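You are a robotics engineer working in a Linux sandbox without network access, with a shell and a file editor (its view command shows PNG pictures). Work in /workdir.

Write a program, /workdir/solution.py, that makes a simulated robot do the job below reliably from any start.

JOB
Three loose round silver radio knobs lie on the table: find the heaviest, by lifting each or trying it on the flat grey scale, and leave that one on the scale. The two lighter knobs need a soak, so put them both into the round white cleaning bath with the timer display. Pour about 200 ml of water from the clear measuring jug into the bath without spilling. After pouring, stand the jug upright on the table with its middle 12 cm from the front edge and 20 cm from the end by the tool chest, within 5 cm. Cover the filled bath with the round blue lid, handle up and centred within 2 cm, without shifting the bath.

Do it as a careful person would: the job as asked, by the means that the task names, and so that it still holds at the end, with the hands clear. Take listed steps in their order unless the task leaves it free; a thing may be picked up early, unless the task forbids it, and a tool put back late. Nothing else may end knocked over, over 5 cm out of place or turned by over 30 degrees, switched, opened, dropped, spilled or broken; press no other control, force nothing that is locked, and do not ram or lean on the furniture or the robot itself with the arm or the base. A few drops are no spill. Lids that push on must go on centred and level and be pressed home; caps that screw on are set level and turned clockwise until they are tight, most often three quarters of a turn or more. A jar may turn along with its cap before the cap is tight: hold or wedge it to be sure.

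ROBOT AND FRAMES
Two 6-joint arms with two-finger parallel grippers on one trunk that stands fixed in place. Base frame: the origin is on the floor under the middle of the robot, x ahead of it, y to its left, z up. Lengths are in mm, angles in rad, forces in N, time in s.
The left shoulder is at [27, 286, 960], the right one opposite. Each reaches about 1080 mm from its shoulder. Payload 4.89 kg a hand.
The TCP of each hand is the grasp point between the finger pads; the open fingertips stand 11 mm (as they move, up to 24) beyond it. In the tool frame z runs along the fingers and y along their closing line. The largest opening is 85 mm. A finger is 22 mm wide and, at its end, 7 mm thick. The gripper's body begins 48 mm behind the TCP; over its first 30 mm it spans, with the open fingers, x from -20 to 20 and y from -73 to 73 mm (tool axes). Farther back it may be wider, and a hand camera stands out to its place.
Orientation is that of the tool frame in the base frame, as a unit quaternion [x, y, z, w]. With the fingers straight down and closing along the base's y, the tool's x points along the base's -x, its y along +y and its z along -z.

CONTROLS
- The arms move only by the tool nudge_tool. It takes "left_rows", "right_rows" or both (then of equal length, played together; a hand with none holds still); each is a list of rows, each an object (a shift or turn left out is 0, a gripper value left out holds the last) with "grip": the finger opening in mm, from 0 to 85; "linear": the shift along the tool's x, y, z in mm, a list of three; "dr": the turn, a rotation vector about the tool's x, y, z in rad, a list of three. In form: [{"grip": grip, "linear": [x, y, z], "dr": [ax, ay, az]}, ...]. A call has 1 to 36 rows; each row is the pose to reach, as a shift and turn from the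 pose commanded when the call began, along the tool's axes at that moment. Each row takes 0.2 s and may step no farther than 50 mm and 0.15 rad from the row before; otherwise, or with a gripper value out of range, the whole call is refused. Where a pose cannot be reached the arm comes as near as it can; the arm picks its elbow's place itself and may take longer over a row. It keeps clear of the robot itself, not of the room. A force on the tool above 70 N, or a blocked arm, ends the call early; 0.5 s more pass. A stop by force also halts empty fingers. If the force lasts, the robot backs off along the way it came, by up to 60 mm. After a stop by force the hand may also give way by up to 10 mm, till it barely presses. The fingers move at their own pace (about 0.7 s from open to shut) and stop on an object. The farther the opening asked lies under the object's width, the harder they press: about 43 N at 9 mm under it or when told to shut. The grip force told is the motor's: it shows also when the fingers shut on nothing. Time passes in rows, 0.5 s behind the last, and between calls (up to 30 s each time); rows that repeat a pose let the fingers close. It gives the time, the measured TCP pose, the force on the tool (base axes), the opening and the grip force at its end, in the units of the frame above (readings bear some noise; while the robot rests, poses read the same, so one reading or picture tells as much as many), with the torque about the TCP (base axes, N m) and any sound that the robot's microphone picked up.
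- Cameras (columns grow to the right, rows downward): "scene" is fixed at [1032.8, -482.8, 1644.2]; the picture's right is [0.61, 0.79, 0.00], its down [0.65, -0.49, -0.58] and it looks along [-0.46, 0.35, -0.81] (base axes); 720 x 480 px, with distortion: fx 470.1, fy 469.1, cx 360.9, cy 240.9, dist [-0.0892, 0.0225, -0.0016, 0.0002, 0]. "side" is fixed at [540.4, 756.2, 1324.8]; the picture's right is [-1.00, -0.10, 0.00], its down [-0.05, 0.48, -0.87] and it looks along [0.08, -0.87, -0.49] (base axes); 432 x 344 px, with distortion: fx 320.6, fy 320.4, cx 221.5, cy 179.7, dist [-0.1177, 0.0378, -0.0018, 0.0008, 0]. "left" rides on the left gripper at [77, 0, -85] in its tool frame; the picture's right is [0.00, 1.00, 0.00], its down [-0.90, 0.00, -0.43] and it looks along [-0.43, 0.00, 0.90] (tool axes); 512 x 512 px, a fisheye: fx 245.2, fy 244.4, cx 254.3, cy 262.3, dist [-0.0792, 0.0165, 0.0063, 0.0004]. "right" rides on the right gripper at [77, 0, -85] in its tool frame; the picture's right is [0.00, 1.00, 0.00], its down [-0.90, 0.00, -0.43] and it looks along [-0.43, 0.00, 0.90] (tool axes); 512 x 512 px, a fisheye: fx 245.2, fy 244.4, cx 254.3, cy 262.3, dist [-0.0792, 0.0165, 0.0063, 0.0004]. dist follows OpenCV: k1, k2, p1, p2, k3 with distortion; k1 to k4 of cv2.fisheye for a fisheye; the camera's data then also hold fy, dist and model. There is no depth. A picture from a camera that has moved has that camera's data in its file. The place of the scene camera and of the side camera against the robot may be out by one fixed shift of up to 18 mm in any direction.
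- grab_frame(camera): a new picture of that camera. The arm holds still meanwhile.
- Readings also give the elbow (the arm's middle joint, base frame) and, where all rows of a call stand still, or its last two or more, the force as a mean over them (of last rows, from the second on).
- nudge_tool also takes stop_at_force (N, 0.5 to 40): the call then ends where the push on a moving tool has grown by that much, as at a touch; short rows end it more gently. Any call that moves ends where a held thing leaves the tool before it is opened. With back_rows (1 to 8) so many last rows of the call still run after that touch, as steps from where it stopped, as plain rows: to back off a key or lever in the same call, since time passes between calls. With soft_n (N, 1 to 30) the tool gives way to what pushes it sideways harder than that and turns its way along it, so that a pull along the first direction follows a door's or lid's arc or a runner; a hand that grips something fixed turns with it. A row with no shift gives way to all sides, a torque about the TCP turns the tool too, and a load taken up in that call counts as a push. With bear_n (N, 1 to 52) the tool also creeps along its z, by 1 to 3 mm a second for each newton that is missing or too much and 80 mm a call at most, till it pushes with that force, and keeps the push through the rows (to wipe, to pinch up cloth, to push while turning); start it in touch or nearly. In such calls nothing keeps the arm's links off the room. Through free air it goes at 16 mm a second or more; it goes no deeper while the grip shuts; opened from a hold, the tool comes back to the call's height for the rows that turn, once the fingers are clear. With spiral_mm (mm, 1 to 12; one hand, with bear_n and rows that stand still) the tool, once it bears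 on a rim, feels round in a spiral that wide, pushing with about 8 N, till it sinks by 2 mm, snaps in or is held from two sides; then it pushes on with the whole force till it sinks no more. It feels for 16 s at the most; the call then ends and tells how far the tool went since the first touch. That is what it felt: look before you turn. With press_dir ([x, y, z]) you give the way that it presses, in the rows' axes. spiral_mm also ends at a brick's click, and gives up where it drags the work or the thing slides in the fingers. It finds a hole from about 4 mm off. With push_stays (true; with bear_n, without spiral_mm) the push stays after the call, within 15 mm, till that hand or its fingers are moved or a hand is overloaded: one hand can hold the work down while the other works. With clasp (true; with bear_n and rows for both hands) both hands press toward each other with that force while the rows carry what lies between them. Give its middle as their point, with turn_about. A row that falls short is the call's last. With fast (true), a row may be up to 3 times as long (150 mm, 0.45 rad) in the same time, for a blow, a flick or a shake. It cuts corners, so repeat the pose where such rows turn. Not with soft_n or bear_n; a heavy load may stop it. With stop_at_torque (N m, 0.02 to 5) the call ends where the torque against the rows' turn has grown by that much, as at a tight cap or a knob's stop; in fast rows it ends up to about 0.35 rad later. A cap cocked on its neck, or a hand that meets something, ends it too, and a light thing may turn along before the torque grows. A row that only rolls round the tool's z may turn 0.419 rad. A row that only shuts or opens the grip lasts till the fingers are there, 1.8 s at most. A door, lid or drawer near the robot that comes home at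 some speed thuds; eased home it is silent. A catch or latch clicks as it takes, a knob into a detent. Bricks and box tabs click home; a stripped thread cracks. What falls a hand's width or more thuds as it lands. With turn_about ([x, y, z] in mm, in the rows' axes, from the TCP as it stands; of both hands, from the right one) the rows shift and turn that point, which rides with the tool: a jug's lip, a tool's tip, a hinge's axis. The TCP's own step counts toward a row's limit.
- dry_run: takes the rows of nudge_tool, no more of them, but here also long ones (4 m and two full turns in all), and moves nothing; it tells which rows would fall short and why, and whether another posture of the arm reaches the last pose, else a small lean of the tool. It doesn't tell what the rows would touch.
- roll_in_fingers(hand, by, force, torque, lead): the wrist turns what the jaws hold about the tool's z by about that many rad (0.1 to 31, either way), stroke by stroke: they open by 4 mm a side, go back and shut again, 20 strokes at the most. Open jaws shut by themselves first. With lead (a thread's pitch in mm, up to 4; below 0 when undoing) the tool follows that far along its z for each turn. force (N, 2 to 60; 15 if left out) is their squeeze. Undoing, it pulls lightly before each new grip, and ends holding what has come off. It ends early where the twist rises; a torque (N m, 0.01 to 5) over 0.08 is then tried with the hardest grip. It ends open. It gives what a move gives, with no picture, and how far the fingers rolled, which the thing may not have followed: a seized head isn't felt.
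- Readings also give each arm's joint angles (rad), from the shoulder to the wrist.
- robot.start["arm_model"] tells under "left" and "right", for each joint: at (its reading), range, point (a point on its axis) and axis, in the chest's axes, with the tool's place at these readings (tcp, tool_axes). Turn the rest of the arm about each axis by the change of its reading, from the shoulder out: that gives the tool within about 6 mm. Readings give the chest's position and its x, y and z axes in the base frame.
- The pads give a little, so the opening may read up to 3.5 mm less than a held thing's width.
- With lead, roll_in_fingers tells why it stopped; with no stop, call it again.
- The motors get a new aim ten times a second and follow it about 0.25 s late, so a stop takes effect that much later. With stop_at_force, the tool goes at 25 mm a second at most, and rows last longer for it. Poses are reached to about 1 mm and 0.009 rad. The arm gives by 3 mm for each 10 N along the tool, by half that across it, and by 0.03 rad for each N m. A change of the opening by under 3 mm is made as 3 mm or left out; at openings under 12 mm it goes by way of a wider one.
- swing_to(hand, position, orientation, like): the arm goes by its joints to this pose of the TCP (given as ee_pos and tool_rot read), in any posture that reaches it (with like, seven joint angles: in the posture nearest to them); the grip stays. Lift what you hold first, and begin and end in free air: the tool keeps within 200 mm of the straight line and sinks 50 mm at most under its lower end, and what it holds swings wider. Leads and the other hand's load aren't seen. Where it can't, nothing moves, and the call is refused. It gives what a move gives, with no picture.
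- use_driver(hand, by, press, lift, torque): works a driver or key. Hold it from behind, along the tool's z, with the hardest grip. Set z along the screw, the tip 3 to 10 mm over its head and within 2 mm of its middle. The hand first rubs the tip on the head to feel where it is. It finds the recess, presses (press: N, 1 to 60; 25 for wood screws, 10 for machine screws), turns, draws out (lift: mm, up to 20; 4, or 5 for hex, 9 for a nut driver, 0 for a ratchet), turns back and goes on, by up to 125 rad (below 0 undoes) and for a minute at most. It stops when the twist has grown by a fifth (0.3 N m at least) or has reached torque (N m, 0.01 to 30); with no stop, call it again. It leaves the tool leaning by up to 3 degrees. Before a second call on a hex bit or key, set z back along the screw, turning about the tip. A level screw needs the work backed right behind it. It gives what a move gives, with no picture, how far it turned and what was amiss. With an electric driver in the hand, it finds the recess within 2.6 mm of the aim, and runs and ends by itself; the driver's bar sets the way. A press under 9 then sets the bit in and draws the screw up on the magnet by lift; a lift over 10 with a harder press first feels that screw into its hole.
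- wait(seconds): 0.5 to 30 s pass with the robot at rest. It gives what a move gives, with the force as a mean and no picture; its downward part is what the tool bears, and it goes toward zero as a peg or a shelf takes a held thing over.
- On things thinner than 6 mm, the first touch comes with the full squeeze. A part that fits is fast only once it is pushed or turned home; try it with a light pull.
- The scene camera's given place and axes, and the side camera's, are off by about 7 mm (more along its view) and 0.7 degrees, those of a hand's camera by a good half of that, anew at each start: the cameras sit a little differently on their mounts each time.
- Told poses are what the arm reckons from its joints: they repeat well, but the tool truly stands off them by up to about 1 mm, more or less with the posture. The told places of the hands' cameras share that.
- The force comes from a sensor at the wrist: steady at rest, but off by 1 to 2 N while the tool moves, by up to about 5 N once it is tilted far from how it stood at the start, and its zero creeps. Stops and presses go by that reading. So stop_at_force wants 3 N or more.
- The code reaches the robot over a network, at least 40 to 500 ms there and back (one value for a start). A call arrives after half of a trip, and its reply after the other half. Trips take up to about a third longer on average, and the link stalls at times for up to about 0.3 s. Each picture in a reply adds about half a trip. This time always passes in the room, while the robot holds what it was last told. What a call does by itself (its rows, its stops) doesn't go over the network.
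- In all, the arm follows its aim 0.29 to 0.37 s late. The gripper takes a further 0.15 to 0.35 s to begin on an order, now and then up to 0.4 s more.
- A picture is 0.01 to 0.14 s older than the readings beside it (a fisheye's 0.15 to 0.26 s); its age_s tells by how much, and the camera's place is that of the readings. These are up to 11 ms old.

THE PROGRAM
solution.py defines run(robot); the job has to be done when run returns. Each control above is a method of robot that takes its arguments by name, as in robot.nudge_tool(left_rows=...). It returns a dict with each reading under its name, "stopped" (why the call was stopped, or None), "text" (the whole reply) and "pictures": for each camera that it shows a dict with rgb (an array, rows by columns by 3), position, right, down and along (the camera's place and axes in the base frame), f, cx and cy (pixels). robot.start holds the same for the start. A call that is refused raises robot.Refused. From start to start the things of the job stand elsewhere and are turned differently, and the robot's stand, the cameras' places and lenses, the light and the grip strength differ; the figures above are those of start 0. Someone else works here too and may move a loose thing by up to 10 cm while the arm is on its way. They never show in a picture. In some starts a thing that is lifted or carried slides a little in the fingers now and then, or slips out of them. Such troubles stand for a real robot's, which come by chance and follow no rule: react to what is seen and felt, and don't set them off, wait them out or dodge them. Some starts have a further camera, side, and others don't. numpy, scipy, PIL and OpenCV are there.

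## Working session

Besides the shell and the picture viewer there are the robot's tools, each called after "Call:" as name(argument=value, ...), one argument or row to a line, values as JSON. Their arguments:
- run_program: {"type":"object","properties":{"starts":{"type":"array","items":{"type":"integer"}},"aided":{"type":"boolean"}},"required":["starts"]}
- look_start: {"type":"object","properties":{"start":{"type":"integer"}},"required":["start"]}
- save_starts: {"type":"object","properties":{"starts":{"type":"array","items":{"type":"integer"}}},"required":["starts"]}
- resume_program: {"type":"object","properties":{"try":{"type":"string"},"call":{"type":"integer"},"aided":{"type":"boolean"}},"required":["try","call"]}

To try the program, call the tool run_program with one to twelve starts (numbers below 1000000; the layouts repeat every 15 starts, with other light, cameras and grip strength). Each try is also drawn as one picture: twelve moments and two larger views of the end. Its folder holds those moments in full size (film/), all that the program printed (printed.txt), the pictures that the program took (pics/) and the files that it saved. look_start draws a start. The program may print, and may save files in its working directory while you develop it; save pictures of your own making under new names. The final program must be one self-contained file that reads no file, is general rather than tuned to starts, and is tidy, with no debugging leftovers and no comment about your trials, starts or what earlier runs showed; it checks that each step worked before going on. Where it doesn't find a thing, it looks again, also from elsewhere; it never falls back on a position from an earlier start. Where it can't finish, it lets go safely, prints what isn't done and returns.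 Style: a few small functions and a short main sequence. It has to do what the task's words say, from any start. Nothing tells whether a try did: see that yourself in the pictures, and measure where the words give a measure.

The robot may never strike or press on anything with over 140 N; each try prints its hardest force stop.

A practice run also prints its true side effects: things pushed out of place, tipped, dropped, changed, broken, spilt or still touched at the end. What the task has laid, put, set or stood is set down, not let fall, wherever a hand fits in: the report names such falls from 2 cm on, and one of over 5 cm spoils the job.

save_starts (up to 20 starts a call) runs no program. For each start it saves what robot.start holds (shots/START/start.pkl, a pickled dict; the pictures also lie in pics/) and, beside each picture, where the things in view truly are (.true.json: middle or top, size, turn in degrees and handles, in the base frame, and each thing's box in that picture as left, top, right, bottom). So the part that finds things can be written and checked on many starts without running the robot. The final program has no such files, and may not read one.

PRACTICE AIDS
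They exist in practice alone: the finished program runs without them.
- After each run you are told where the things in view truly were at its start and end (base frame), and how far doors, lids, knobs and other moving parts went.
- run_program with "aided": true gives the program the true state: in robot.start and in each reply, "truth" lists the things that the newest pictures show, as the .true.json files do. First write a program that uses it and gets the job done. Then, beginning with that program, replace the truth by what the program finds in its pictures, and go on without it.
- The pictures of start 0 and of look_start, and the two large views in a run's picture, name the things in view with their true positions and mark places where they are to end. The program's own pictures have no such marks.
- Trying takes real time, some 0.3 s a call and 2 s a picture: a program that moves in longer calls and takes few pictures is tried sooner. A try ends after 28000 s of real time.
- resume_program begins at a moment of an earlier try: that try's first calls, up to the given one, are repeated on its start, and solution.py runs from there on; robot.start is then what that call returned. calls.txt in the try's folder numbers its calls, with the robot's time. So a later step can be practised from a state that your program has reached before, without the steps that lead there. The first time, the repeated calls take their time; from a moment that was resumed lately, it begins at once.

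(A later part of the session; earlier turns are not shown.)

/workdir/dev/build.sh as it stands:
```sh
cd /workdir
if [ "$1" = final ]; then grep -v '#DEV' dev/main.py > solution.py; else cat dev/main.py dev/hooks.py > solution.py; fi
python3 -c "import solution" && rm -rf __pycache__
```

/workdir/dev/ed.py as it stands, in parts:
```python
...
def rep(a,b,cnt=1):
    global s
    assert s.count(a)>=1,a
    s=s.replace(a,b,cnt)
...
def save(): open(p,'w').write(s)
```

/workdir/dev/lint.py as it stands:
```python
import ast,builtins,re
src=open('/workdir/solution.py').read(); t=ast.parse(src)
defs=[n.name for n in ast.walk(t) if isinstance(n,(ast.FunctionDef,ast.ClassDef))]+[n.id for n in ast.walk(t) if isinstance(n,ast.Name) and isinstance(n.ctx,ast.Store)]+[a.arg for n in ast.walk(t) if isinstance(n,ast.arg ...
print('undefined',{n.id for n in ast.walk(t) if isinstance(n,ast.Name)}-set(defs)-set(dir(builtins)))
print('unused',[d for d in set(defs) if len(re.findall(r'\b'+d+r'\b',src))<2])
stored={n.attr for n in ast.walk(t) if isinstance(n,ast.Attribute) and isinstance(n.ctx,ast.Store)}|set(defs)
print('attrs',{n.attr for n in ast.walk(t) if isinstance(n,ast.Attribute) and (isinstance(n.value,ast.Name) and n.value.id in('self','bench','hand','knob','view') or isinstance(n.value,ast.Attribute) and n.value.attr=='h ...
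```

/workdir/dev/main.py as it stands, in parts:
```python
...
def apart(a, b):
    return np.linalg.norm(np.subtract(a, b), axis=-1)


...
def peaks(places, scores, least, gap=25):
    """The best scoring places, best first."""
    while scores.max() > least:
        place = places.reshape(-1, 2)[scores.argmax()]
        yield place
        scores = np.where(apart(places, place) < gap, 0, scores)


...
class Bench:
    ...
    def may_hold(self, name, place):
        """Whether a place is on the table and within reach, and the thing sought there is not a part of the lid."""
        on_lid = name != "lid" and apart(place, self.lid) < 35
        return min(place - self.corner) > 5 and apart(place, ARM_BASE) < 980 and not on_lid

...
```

```bash
cd /workdir && sed -n 330,700p dev/main.py
```

```text
    if np.percentile(abs(fit.fun), 85) > 1.5:
        raise Trouble("the views of the lid do not agree")
    return fit.x[:6], fit.x[6:]


# ---------------------------------------------------------------- moving

class Hand:
    def __init__(self, robot, side):
        self.robot, self.side = robot, side
        self.mount = np.zeros(6)
        self.taken_at = None  # the pose at which the held thing was picked up
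        self.read(robot.start)

    def read(self, reply):
        self.position = np.array(reply[f"{self.side}_ee_pos"], float)
        self.rotation = Rotation.from_quat(reply[f"{self.side}_tool_rot"])
        self.opening = reply[f"{self.side}_gripper_width"]

    def play(self, rows, **options):
        """Plays the rows; tells whether a touch that was asked for ended them."""
        try:
            reply = self.robot.nudge_tool(**{f"{self.side}_rows": rows}, **options)
        except self.robot.Refused as refusal:
            raise Trouble(refusal) from refusal
        self.read(reply)
        stopped = reply["stopped"] or ""
        if self.taken_at and ("left the tool" in stopped or self.opening < 1):
            self.taken_at = None
            raise Slip("the held thing slipped out")
        if stopped and not options:
            raise Trouble(stopped)
        return bool(stopped)

    def move(self, position, rotation=None, speed=150, spin=0.45, **options):
        """Eases along a straight line (mm/s, rad/s), never turning the wrist past its back."""
        rotation = self.rotation if rotation is None else rotation
        first = np.r_[self.position, (self.rotation * DOWN).as_rotvec()]
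        last = np.r_[position, (rotation * DOWN).as_rotvec()]
        count = int(max(apart(first[:3], last[:3]) / speed, apart(first[3:], last[3:]) / spin) / 0.2) + 1
        shares = np.minimum(np.arange(1, count + 2) / count, 1)
        poses = first + np.outer(shares if options else (1 - np.cos(np.pi * shares)) / 2, last - first)
        for chunk in np.array_split(poses, len(poses) // 36 + 1):
            back = self.rotation.inv()
            rows = [{"linear": back.apply(pose[:3] - self.position).tolist(),
                     "dr": (back * Rotation.from_rotvec(pose[3:]) * DOWN).as_rotvec().tolist()} for pose in chunk]
            if self.play(rows, **options):
                return True
        if apart(self.position, position) > 8:
            raise Trouble(f"the hand fell short of {np.round(position)}")
        return False

    def grip(self, opening):
        if opening:
            self.taken_at = None
        self.play([{"grip": float(min(opening, 85))}])

    def rise(self, height=TRAVEL, speed=120):
        if self.position[2] < height - 10:
            self.move(at(self.position[:2], height), speed=speed)

    def lower(self, position):
        """Goes straight down until it touches something. Gives how far short of the position that was."""
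        if not self.move(position + [0, 0, 20], speed=25, stop_at_force=5):
            self.move(position, speed=12, stop_at_force=5)
        return self.position[2] - position[2]

    def reach(self, position, rotation, opening):
        """Puts the open fingers around a thing from above. Tells whether they got there without a touch."""
        self.move(at(position[:2], max(TRAVEL, position[2] + 40)), rotation)
        self.grip(opening)
        touched = self.lower(position) > 3
        if touched:
            self.move(self.position + [0, 0, 4])
        return not touched

    def take(self, least, most):
        """Shuts the fingers on a thing whose width is known within bounds."""
        opening = self.opening
        self.grip(0)
        width = self.opening
        if not least < width < most:
            self.grip(opening)
            raise Trouble(f"the fingers shut to {width:.0f} mm")
        self.taken_at = (self.position, self.rotation)

    def let_go(self):
        """Puts what the hand holds back where it was taken, and clears the table."""
        if self.taken_at:
            position, rotation = self.taken_at
            height = max(position[2] + 145, TRAVEL)
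            self.rise(height)
            self.move(at(position[:2], height), rotation, speed=80, spin=0.3)
            self.lower(position)
            self.grip(self.opening + 15)
        self.rise()

    def view(self):
        return View(self.robot.grab_frame(camera=self.side)["pictures"][self.side], self.opening, self.mount)

    def look_down_on(self, place, height=TRAVEL + 85, yaw=0.0):
        """A view from as straight above a place as the arm reaches; far out, the hand stays beside the camera."""
        if apart(place, ARM_BASE) > 810:
            yaw = bearing(place) + np.pi / 2
        self.rise()
        camera = at(ARM_BASE + min(apart(place, ARM_BASE), 912) * heading(bearing(place)), height)
        rotation = pointing_down(camera - (turned(yaw) * DOWN).apply(CAMERA), yaw)
        self.move(camera - rotation.apply(CAMERA + self.mount[:3] @ CAMERA_AXES), rotation)
        if not self.taken_at and self.opening < 80:
            self.grip(85)
        return self.view()


def retried(step):
    """Gives a step six tries, and puts back what the hand holds between them."""
    @wraps(step)
    def trying(bench, *arguments):
        for _ in range(5):
            try:
                return step(bench, *arguments)
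            except Trouble as trouble:
                print(f"{step.__name__}: {trouble}; trying again")
                bench.hand.let_go()
        return step(bench, *arguments)
    return trying


# ---------------------------------------------------------------- finding

@dataclass(eq=False)
class Knob:
    place: np.ndarray = None
    radius: float = None
    view: View = None  # the last one from straight above
    home: tuple = None  # the place on the table and the hand's turn at which it was picked up
    grams: int = None
    fallen: bool = False
    misses: list = field(default_factory=list)  # places where the fingers found nothing
    bumps: list = field(default_factory=list)  # places where a finger came down on something


class Bench:
    """Where the things were last seen, and the ways to find each of them."""

    def __init__(self, hand):
        self.hand = hand
        self.corner = self.lid = self.lid_floor = self.display = self.bath = self.jug = self.level = self.handle = None
        self.knobs = []
        self.slide = 0  # how far the jug has slid down in the fingers

    def search(self, name, last, suggest, inspect):
        """Inspects the last known place and the one under the hand, then what several lookouts suggest."""
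        near = self.hand.position[:2]
        if last is not None and (inspect(last) or apart(near, last) > 100 and inspect(near)):
            return
        for place, yaw in sorted(LOOKOUTS, key=lambda lookout: apart(self.corner + lookout[0], near)):
            view = self.hand.look_down_on(self.corner + place, TABLE + 370, yaw)
            suggested = [spot for spot in suggest(view) if self.may_hold(name, spot)]
            log('suggest', name, place, [(s - self.corner).round().tolist() for s in suggested])  #DEV
            if any(inspect(spot) for spot in suggested[:3]):
                return
        raise Trouble(f"the {name} is nowhere to be seen")

    def may_hold(self, name, place):
        """Whether a place is on the table and within reach, and the thing sought there is not a part of the lid."""
        on_lid = name != "lid" and apart(place, self.lid) < 35
        return min(place - self.corner) > 5 and apart(place, ARM_BASE) < 980 and not on_lid

    def on_scale(self, places):
        return (abs(places - self.display - [84, 0]) < [110, 85]).all(-1)

    def floor(self, place):
        """The height of what a knob at the place would lie on."""
        if apart(place, self.bath) < BATH_RADIUS:
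            return BATH_FLOOR
        return PAN if self.on_scale(place) else TABLE

    def find_corner(self):
        for place in ([480, -200], [380, -320], [560, -80]):
            self.corner = table_corner(self.hand.look_down_on(place, TABLE + 440))
            if self.corner is not None:
                return
        raise Trouble("the table's corner is nowhere to be seen")

    def find_lid(self):
        """Finds the lid; from straight above, its size also tells the height at which it lies."""
        def inspect(place):
            for _ in range(3):
                view = self.hand.look_down_on(place, TABLE + 290)
                maps = {floor: lid_scores(view, floor) for floor in TABLE + np.arange(-16, 136, 8)}
                floor = max(maps, key=lambda floor: maps[floor][1].max())
                centre = next(peaks(*maps[floor], 0.41), None)
                if centre is None:
                    return False
                centre, radius, share, _ = trace_circle(view, centre, floor + LID_EDGE, LID_RADIUS, 8)
                floor += (view.position[2] - floor - LID_EDGE) * (1 - LID_RADIUS / radius)
                log('lid', centre.round(1), round(floor, 1), round(share, 2), round(max(m[1].max() for m in maps.values()), 2))  #DEV
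                if share > 0.5 and apart(centre, place) < 25:
                    self.lid, self.lid_floor = centre, floor
                    return True
                if not self.may_hold("lid", centre):
                    return False
                place = centre
        self.search("lid", self.lid, lambda view: peaks(*lid_scores(view, TABLE), 0.2, 60), inspect)

    @retried
    def calibrate(self):
        """Finds how the camera sits on its mount by looking at the lid from four sides."""
        self.find_lid()
        sightings = []
        for (*offset, height), yaw in LID_VIEWS:
            view = self.hand.look_down_on(self.lid + offset, TABLE + height, yaw)
            _, _, share, points = trace_circle(view, self.lid, TABLE + LID_EDGE, LID_RADIUS, 20)
            if share < 0.5:
                raise Trouble("the lid is not where it was")
            sightings.append((view, points))
        self.hand.mount, self.lid = fit_mount(sightings, self.lid)

    def find_scale(self):
        def inspect(place):
            reading = read_display(self.hand.look_down_on(place), place)
            log('scale', reading)  #DEV
            if reading:
                self.display = reading[0]
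                return True

        def suggest(view):
            return peaks(*display_scores(view, view.position[:2], 330), 0.5, 60)
        self.search("scale", self.display, suggest, inspect)

    def sight_bath(self, view, near, least):
        """Takes the bath's place from a view, if that shows enough of its rim."""
        for place in peaks(*bath_scores(view), 0.4 * least):
            centre, radius, share, _ = trace_circle(view, place, BATH_RIM, BATH_RADIUS, 7)
            log('bath', centre.round(1), round(radius, 1), round(share, 2))  #DEV
            if share > least and abs(radius - BATH_RADIUS) < 2.5 and apart(centre, near) < 120:
                self.bath = centre
                return True

    def find_bath(self):
        def inspect(place):
            return self.sight_bath(self.hand.look_down_on(place, BATH_RIM + 170), place, 0.75)
        self.search("bath", self.bath, lambda view: peaks(*bath_scores(view), 0.3), inspect)

    def find_jug(self):
        """Finds the jug by its water: from straight above, the size of the surface also tells its level."""
        def inspect(place):
            for _ in range(3):
                view = self.hand.look_down_on(place)
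                centre, radius, share, _ = trace_circle(view, place, TABLE + 50, 50, 14)
                spread = radius / (view.position[2] - TABLE - 50)
                level = brentq(lambda h: jug_radius(h) - spread * (view.position[2] - TABLE - h), -1e4, 1e4)
                log('jug', centre.round(1), round(level, 1), round(share, 2), round(volume_below(level)))  #DEV
                if share < 0.6 or not 0 < level < 100:
                    return False
                if share > 0.8 and apart(centre, place) < 5:
                    self.jug, self.level = centre, level
                    return True
                place = centre

        def suggest(view):
            maps = [circle_scores(view, TABLE + level, jug_radius(level), bluish=True) for level in range(15, 80, 9)]
            return peaks(maps[0][0], np.max([scores for _, scores in maps], 0), 0.3, 50)
        self.search("jug", self.jug, suggest, inspect)

    @retried
    def find_jug_and_handle(self):
        self.find_jug()
        views = []
        for offset, yaw in JUG_VIEWS:
            views.append(self.hand.look_down_on(self.jug + offset, yaw=yaw))
            self.handle = handle_direction(views, self.jug) if len(views) > 2 else None
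            if self.handle is not None:
                return
        raise Trouble("the jug's handle does not show")

    def knob_sightings(self, knob, views, floor, span, least):
        """The places and radii of what could be this knob, best first, each judged by its two best views."""
        radii = [knob.radius] if knob.radius else KNOB_RADII
        scoring = fallen_knob_scores if knob.fallen else knob_scores
        near = views[-1].position[:2]
        places = near + grid(span, 1)
        scores = np.sort([[scoring(view, places, floor, radius) for radius in radii] for view in views], 0)[-2:].mean(0)
        ruled_out = [(other.place, other.radius + 6) for other in self.knobs if other is not knob]
        ruled_out += [(miss, 6) for miss in knob.misses]
        for place in peaks(places, scores.max(0), least):
            if self.may_hold("knob", place) and all(apart(centre, place) > gap for centre, gap in ruled_out):
                if span < 200: log('knob', place.round(1), floor, scores[:, apart(places, place) < 4].max(1).round(2))  #DEV
                yield place, radii[scores[:, apart(places, place) < 4].max(1).argmax()]

    def inspect_knob(self, knob, place):
        lookouts = FALLEN_KNOB_VIEWS if knob.fallen else [((0, 0), 0)]
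        for _ in range(3):
            floor = self.floor(place)
            views = [self.hand.look_down_on(place + offset, floor + 270, yaw) for offset, yaw in lookouts]
            sightings = list(self.knob_sightings(knob, views, floor, 130, 0.40 if knob.radius else 0.45))
            if not sightings:
                return False
            spot, radius = min(sightings, key=lambda sighting: apart(sighting[0], place))
            if apart(spot, place) < 20:
                knob.place, knob.radius, knob.view = spot, radius, views[-1]
                return True
            place = spot

    def find_knob(self, knob):
        def suggest(view):
            return [place for place, _ in self.knob_sightings(knob, [view], TABLE, 300, 0.33 if knob.radius else 0.40)]
        self.search("knob", knob.place, suggest, lambda place: self.inspect_knob(knob, place))

    @retried
    def find_knobs(self):
        while len(self.knobs) < 3:
            knob = Knob()
            self.find_knob(knob)
            self.knobs.append(knob)
        self.knobs = [knob for knob in self.knobs[::-1] if self.inspect_knob(knob, knob.place)]
        if len(self.knobs) < 3:
            raise Trouble("a knob is not where it was")

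    def tall_outline(self):
        """Places around the jug and the bath."""
        ways = heading(np.radians(np.arange(0, 360, 3)))
        handle = self.jug + 90 * heading(self.handle)
        return np.vstack([self.jug + 70 * ways, handle + 14 * ways, self.bath + 82 * ways])

    def low_outline(self, knob):
        """Places near a knob where other things lie."""
        places, colours = knob.view.plan(knob.place, self.floor(knob.place) + 10, 90, 2)
        red, blue = colours[..., 0], colours @ [-1, 0, 1]
        taken = (red < np.nanpercentile(red, 60) - 0.5) | (blue > np.nanpercentile(blue, 30) + 0.25)
        taken &= apart(places, knob.place) > knob.radius + 6
        taken |= self.on_scale(places) & ~self.on_scale(knob.place)
        for other in self.knobs:
            taken |= (other is not knob) & (apart(places, other.place) < other.radius)
        return np.vstack([places[taken], *knob.bumps])


def box_clearance(outline, place, yaw, half_size, shift=0):
    """How far the outline stays from a box around the hand, shifted toward the camera."""
    local = (outline - place) @ np.array([heading(yaw), heading(yaw + np.pi / 2)]).T + [shift, 0]
    return (abs(local) - half_size).max(1).min(initial=100)


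def roomiest_turn(place, opening, low, tall, leans=(0,)):
    """The yaw and the lean toward the camera that keep the fingers off low things and the hand off tall ones."""
    def room(turn):
        yaw, lean = turn
        fingers = box_clearance(np.vstack([low, tall]), place, yaw, (12, opening / 2 + 12))
        body = box_clearance(tall, place, yaw, (40, 70), 110 * lean)
        camera = box_clearance(tall, place, yaw, (83, 30), 110 * lean + 27)
        return min(fingers, 8) + min(body, camera, 20) - abs(yaw) - 40 * lean
    return max(product(np.radians(np.arange(-110, 151, 10)), leans), key=room)


# ---------------------------------------------------------------- handling

def pick_knob(bench, knob):
    """Takes a knob that has just been seen. What the fingers meet instead is noted for the next try."""
    floor, opening = bench.floor(knob.place), 2 * knob.radius + 16
    yaw, lean = roomiest_turn(knob.place, opening, bench.low_outline(knob), bench.tall_outline(), leans=(0, 0.4))
    position = at(knob.place - 28 * lean * heading(yaw), floor + FINGERTIPS + 5 * lean)
    rotation = pointing_down(at(knob.place, TRAVEL), yaw) * Rotation.from_rotvec([0, -lean, 0])
    arrived = bench.hand.reach(position, rotation, opening)
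    try:
        bench.hand.take(15, 2 * knob.radius + 6)
    except Trouble:
        if arrived:
            knob.misses.append(knob.place)
        else:
            knob.bumps.append(knob.place + (opening / 2 + 4) * heading(yaw + np.pi / 2))
        raise
```

```bash
cd /workdir && sed -n 700,1100p dev/main.py
```

```text
        raise
    knob.misses, knob.bumps = [], []
    if floor == TABLE:
        knob.home = knob.place, yaw


@contextmanager
def knob_in_hand(bench, knob):
    """Takes a knob, and notes the place should it slip out."""
    pick_knob(bench, knob)
    try:
        yield
    except Slip:
        knob.place, knob.fallen = bench.hand.position[:2], True
        raise


def carry_knob(bench, place, yaw):
    """Brings the held knob over a place, no higher than the things on the way call for."""
    way = np.linspace(bench.hand.position[:2], place)
    room = apart(way[:, None], np.vstack([bench.tall_outline(), bench.bath])).min()
    height = TABLE + np.interp(room, [40, 55, 115, 130], [175, 110, 100, 75])
    bench.hand.rise(height)
    bench.hand.move(at(place, height), pointing_down(at(place, TRAVEL), yaw))


def lay_knob(bench, knob, spots, yaw):
    """Sets the held knob down on the first of the spots that is free."""
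    hand = bench.hand
    for spot in spots:
        carry_knob(bench, spot, yaw)
        if hand.lower(at(spot, bench.floor(spot) + FINGERTIPS)) < 15:
            hand.grip(hand.opening + (8 if bench.floor(spot) == BATH_FLOOR else 16))
            knob.place = spot
            return
    raise Trouble("there is no room for the knob")


@retried
def weigh_knob(bench, knob):
    """Lays a knob on the scale and reads the display until it shows the same twice."""
    bench.find_knob(knob)
    with knob_in_hand(bench, knob):
        lay_knob(bench, knob, [bench.display + PAN_FROM_DISPLAY], 0)
    readings = []
    for _ in range(5):
        bench.hand.robot.wait(seconds=0.5)
        readings.append((read_display(bench.hand.view(), bench.display) or (None, 0))[1])
        if readings[-1] and readings[-1] in readings[:-1]:
            knob.grams = readings[-1]
            print(f"The {2 * knob.radius:.0f} mm knob weighs {knob.grams} g")
            return
    bench.find_scale()
    raise Trouble("the scale shows no steady weight")


@retried
def return_knob(bench, knob):
    """Takes a knob off the scale and back to the table."""
    bench.find_knob(knob)
    if bench.floor(knob.place) == PAN:
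        place, yaw = knob.home
        with knob_in_hand(bench, knob):
            lay_knob(bench, knob, place + [[0, 0], [45, 0], [0, -45]], yaw)


@retried
def soak_knob(bench, knob, side):
    """Sets a knob on the far (1) or the near (-1) half of the bath's floor."""
    bench.find_knob(knob)
    if bench.floor(knob.place) != BATH_FLOOR:
        yaw = bearing(bench.bath)
        with knob_in_hand(bench, knob):
            carry_knob(bench, bench.bath, yaw)
            if not bench.sight_bath(bench.hand.view(), bench.bath, 0.45):
                bench.find_bath()
            lay_knob(bench, knob, bench.bath + np.outer([side, -side], (knob.radius + 3) * heading(yaw)), yaw)
        bench.find_knob(knob)
    if bench.floor(knob.place) != BATH_FLOOR:
        raise Trouble("the knob is not in the bath")


def jug_hold(bench):
    """The hand's position and turn in the jug's frame: it pinches the wall right beside the handle."""
    side = -1 if -2.7 < bench.handle < 0 else 1
    around = turned(0.62 * side)
    rotation = around * Rotation.from_rotvec([0, JUG_FLARE, 0]) * turned(-side * np.pi / 2) * DOWN
    return around.apply(JUG_GRIP + [0, 0, bench.slide]), rotation


def held_jug(bench):
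    """The foot and the turn of the jug in the hand."""
    grip, hold = jug_hold(bench)
    jug = bench.hand.rotation * hold.inv()
    return bench.hand.position - jug.apply(grip), jug


def watch_jug(bench):
    """Takes a view and checks in it that the upright jug still sits well in the fingers."""
    view = bench.hand.view()
    bench.slide = jug_slide(view, held_jug(bench)[0] + [0, 0, bench.slide + bench.level], jug_radius(bench.level))
    note(bench.hand, f'watch {bench.slide}')  #DEV
    if bench.slide > 18:
        raise Trouble(f"the jug has slid {bench.slide} mm in the fingers")
    return view


def pick_jug(bench):
    hand = bench.hand
    bench.find_jug_and_handle()
    bench.slide = 0
    jug, (grip, hold) = turned(bench.handle), jug_hold(bench)
    arrived = hand.reach(at(bench.jug, TABLE) + jug.apply(grip), jug * hold, 26)
    centre, _, share, _ = trace_circle(hand.view(), bench.jug, TABLE + bench.level, jug_radius(bench.level), 6)
    log('jug at grip', (centre - bench.jug).round(1), round(share, 2), arrived)  #DEV
    if not arrived or share < 0.4 or apart(centre, bench.jug) > 4:
        raise Trouble("the jug is no longer between the fingers")
    hand.take(1, 9)
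    hand.rise(BATH_RIM + 25 + JUG_GRIP[2], speed=70)
    watch_jug(bench)


def tip_jug(bench, tilt, beyond, above, swing=0, **pace):
    """Tips the jug toward the robot, its spout so far past the bath's middle and over its rim."""
    grip, hold = jug_hold(bench)
    facing = turned(bearing(bench.bath) - 0.1)
    jug = facing * turned(-np.copysign(swing, grip[1])) * Rotation.from_rotvec([0, -tilt, 0])
    spout = at(bench.bath, BATH_RIM) + facing.apply([beyond, np.copysign(60 * swing, grip[1]), above])
    bench.hand.move(spout + jug.apply(grip - JUG_SPOUT), jug * hold, **pace)


def tip_over_bath(bench, tilt, **pace):
    degrees, *path = np.transpose(SPOUT_PATH)
    tip_jug(bench, tilt, *(np.interp(np.degrees(tilt), degrees, values) for values in path), **pace)


@retried
def pour(bench, keep):
    """Tips the jug over the bath until so many millilitres are left in it, and rights it again."""
    hand = bench.hand
    bench.find_bath()
    pick_jug(bench)
    ready = min(0.8, tilt_keeping(volume_below(bench.level)) - 0.13)
    tip_jug(bench, 0, -190, 185, swing=0.85, speed=90, spin=0.4)
    if not bench.sight_bath(watch_jug(bench), bench.bath, 0.5):
        raise Trouble("the bath is not where it was")
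    tip_jug(bench, ready - 0.05, -35, 145, speed=70, spin=0.25)
    try:
        tip_over_bath(bench, ready, speed=45)
        tip_over_bath(bench, tilt_keeping(keep) - JUG_SAG, spin=0.06)
        hand.robot.wait(seconds=4)
        note(hand, f'final {np.degrees(tilt_keeping(keep)):.1f} keep {keep:.0f}')  #DEV
    finally:
        tip_over_bath(bench, ready, spin=0.25)
        tip_jug(bench, ready - 0.05, -35, 145, speed=70)
        tip_jug(bench, 0, -210, 185, speed=80, spin=0.3)


@retried
def carry_lid(bench, place, floor):
    """Carries the lid around the jug and lays it down; where it catches on the bath's rim, it is eased in."""
    hand = bench.hand
    bench.find_lid()
    tall, height = bench.tall_outline(), TRAVEL + 20
    rotation = pointing_down(at(place, height), roomiest_turn(bench.lid, 45, tall, tall)[0])
    hand.reach(at(bench.lid, bench.lid_floor + LID_GRIP), rotation, 45)
    hand.take(15, 30)
    note(hand, 'lid held')  #DEV
    aside = (bench.lid + place) / 2 - bench.jug
    hand.rise(height)
    hand.move(at(bench.jug + aside * max(1, 230 / apart(aside, 0)), height))
    hand.move(at(place, height))
    if hand.lower(at(place, floor + LID_GRIP)) > 2 and floor == LID_SEAT:
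        note(hand, 'lid touch')  #DEV
        hand.play([{}] * 3, bear_n=3, spiral_mm=3, press_dir=rotation.inv().apply([0, 0, -1]).tolist())
    hand.grip(45)
    note(hand, 'lid down')  #DEV
    bench.lid = place
    bench.find_lid()
    if apart(bench.lid, place) > 8 or not -8 < bench.lid_floor - floor < 2.5:
        raise Trouble("the lid does not lie where it should")


# ---------------------------------------------------------------- the steps

def survey_the_bench(bench):
    bench.find_corner()
    bench.calibrate()
    bench.find_scale()
    bench.find_bath()
    bench.find_corner()
    bench.find_jug_and_handle()
    bench.find_knobs()


def weigh_the_knobs(bench):
    bench.knobs.sort(key=lambda knob: knob.radius)
    for knob in bench.knobs:
        weigh_knob(bench, knob)
        if knob is not bench.knobs[-1] or knob.grams < max(other.grams for other in bench.knobs):
            return_knob(bench, knob)
    bench.knobs.sort(key=lambda knob: knob.grams)


def leave_the_heaviest_on_the_scale(bench):
    heaviest = bench.knobs[-1]
    bench.find_knob(heaviest)
    if apart(heaviest.place, bench.display + PAN_FROM_DISPLAY) > 45:
        weigh_knob(bench, heaviest)


def soak_the_lighter_knobs(bench):
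    soak_knob(bench, bench.knobs[0], 1)
    soak_knob(bench, bench.knobs[1], -1)


def make_room_for_the_jug(bench):
    bench.find_lid()
    goal = bench.corner + JUG_GOAL
    if apart(bench.lid, goal) < LID_RADIUS + JUG_FOOT + 10:
        carry_lid(bench, goal + (bench.lid - goal) * 165 / apart(bench.lid, goal), TABLE)


def pour_the_water(bench):
    """Pours, measures what is left in the standing jug, and tops up if too little came out."""
    bench.find_jug()
    full = volume_below(bench.level)
    for extra in (0, 0, 15):
        pour(bench, full - WATER - extra)
        stand_the_jug(bench)
        poured = full - volume_below(bench.level)
        print(f"{poured:.0f} ml poured")
        if poured > 0.93 * WATER:
            return
    raise Trouble(f"only {poured:.0f} ml came out")


@retried
def stand_the_jug(bench):
    hand, goal = bench.hand, bench.corner + JUG_GOAL
    if not hand.taken_at:
        bench.find_jug()
        if apart(bench.jug, goal) < 25:
            return
        pick_jug(bench)
    grip, hold = jug_hold(bench)
    hand.move(at(goal + grip[:2], hand.position[2]), hold, speed=100, spin=0.4)
    if hand.lower(at(goal, TABLE - 8) + grip) > 36:
        raise Trouble("something lies where the jug is to stand")
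    note(hand, 'stood')  #DEV
    hand.grip(26)
    bench.jug = goal
    bench.find_jug()
    if apart(bench.jug, goal) > 25:
        raise Trouble("the jug does not stand where it should")


def cover_the_bath(bench):
    bench.find_bath()
    carry_lid(bench, bench.bath, LID_SEAT)


def check_and_withdraw(bench):
    leave_the_heaviest_on_the_scale(bench)
    stand_the_jug(bench)
    bench.hand.rise(TABLE + 350)


def run(robot):
    bench = Bench(Hand(robot, "right"))
    steps = [survey_the_bench, weigh_the_knobs, leave_the_heaviest_on_the_scale, soak_the_lighter_knobs,
             make_room_for_the_jug, pour_the_water, stand_the_jug, cover_the_bath, check_and_withdraw]
    try:
        Hand(robot, "left").move(LEFT_REST)
        while steps:
            steps[0](bench)
            log('done', steps[0].__name__)  #DEV
            del steps[0]
    except Exception as trouble:
        print(f"Stopped: {trouble}. Not done: {', '.join(step.__name__.replace('_', ' ') for step in steps)}")
        with suppress(Trouble):
            bench.hand.let_go()
```

```bash
cd /workdir/dev && cat ed.py && python3 - <<'E'
from ed import *
rep('''        ruled_out = [(other.place, other.radius + 6) for other in self.knobs if other is not knob]
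        ruled_out += [(miss, 6) for miss in knob.misses]
        for place in peaks(places, scores.max(0), least):
            if self.may_hold("knob", place) and all(apart(centre, place) > gap for centre, gap in ruled_out):
''','''        for place in peaks(places, scores.max(0), least):
            taken = any(apart(other.place, place) < other.radius + 6 for other in self.knobs if other is not knob)
            empty = sum(apart(miss, place) < 6 for miss in knob.misses) > 1
            if self.may_hold("knob", place) and not taken and not empty:
''')
save()
E
cd /workdir && sh dev/build.sh && python3 dev/lint.py; grep -v '#DEV' dev/main.py | awk 'length>120'; cat dev/hooks.py
```

```text
p='/workdir/dev/main.py'; s=open(p).read()
def rep(a,b,cnt=1):
    global s
    assert s.count(a)>=1,a
    s=s.replace(a,b,cnt)
def between(a,b,new):
    global s
    i=s.index(a); j=s.index(b,i) if b else len(s)
    s=s[:i]+new+s[j:]
def save(): open(p,'w').write(s)
undefined set()
unused ['__getattr__']
attrs set()


# ---- development hooks
import pickle as _pk
_S={'t':0,'views':[],'lines':[],'reply':None}
def log(*a):
    _S['lines'].append(f"[{_S['t']:.0f} v{len(_S['views'])-1}] "+' '.join(map(str,a)))
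def _tr(names):
    t=(_S['reply'] or {}).get('truth') or []
    t=t['things'] if isinstance(t,dict) else t
    return [(u['name'],u.get('centre'),u.get('tilt')) for u in t if any(n in u['name'] for n in names)]
def note(hand,tag):
    r=_S['reply']
    log(tag,hand.position.round(1),'tilt',np.degrees(np.arccos(min(1,-hand.rotation.apply([0,0,1])[2]))).round(2),'w',hand.opening,'gf',r.get('right_grasp_force'),'f',r.get('right_ft_force'),'tq',r.get('right_wrist_torque'),_tr(['bath lid'] if 'lid' in tag else ['jug']))
class _Robot:
    def __init__(s,r): s._r=r; s.start=r.start; s.Refused=r.Refused
    def __getattr__(s,n):
        def call(**k):
            r=getattr(s._r,n)(**k)
            if n!='grab_frame':
                _S['reply']=r; _S['t']=r.get('time',_S['t'])
                if r.get('stopped'): log('STOP',r['stopped'][:90],r.get('right_ee_pos'),r.get('right_ft_force'))
                for l in r['text'].split('\n'):
                    if 'sound' in l.lower() or 'heard' in l.lower(): log('SOUND',l[:100])
            return r
        return call
_view=Hand.view
def _logged_view(self):
    v=_view(self); _S['views'].append((v.picture,self.opening,self.mount.copy(),_S['t'],self.position,self.rotation.as_quat())); return v
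Hand.view=_logged_view
_print=print
def print(*a): log('PRINT',*a); _print(*a)
_run=run
def run(robot):
    try: _run(_Robot(robot))
    finally:
        log('end'); open('log.txt','w').write('\n'.join(_S['lines'])+'\n'); _pk.dump(_S['views'],open('views.pkl','wb'))
```

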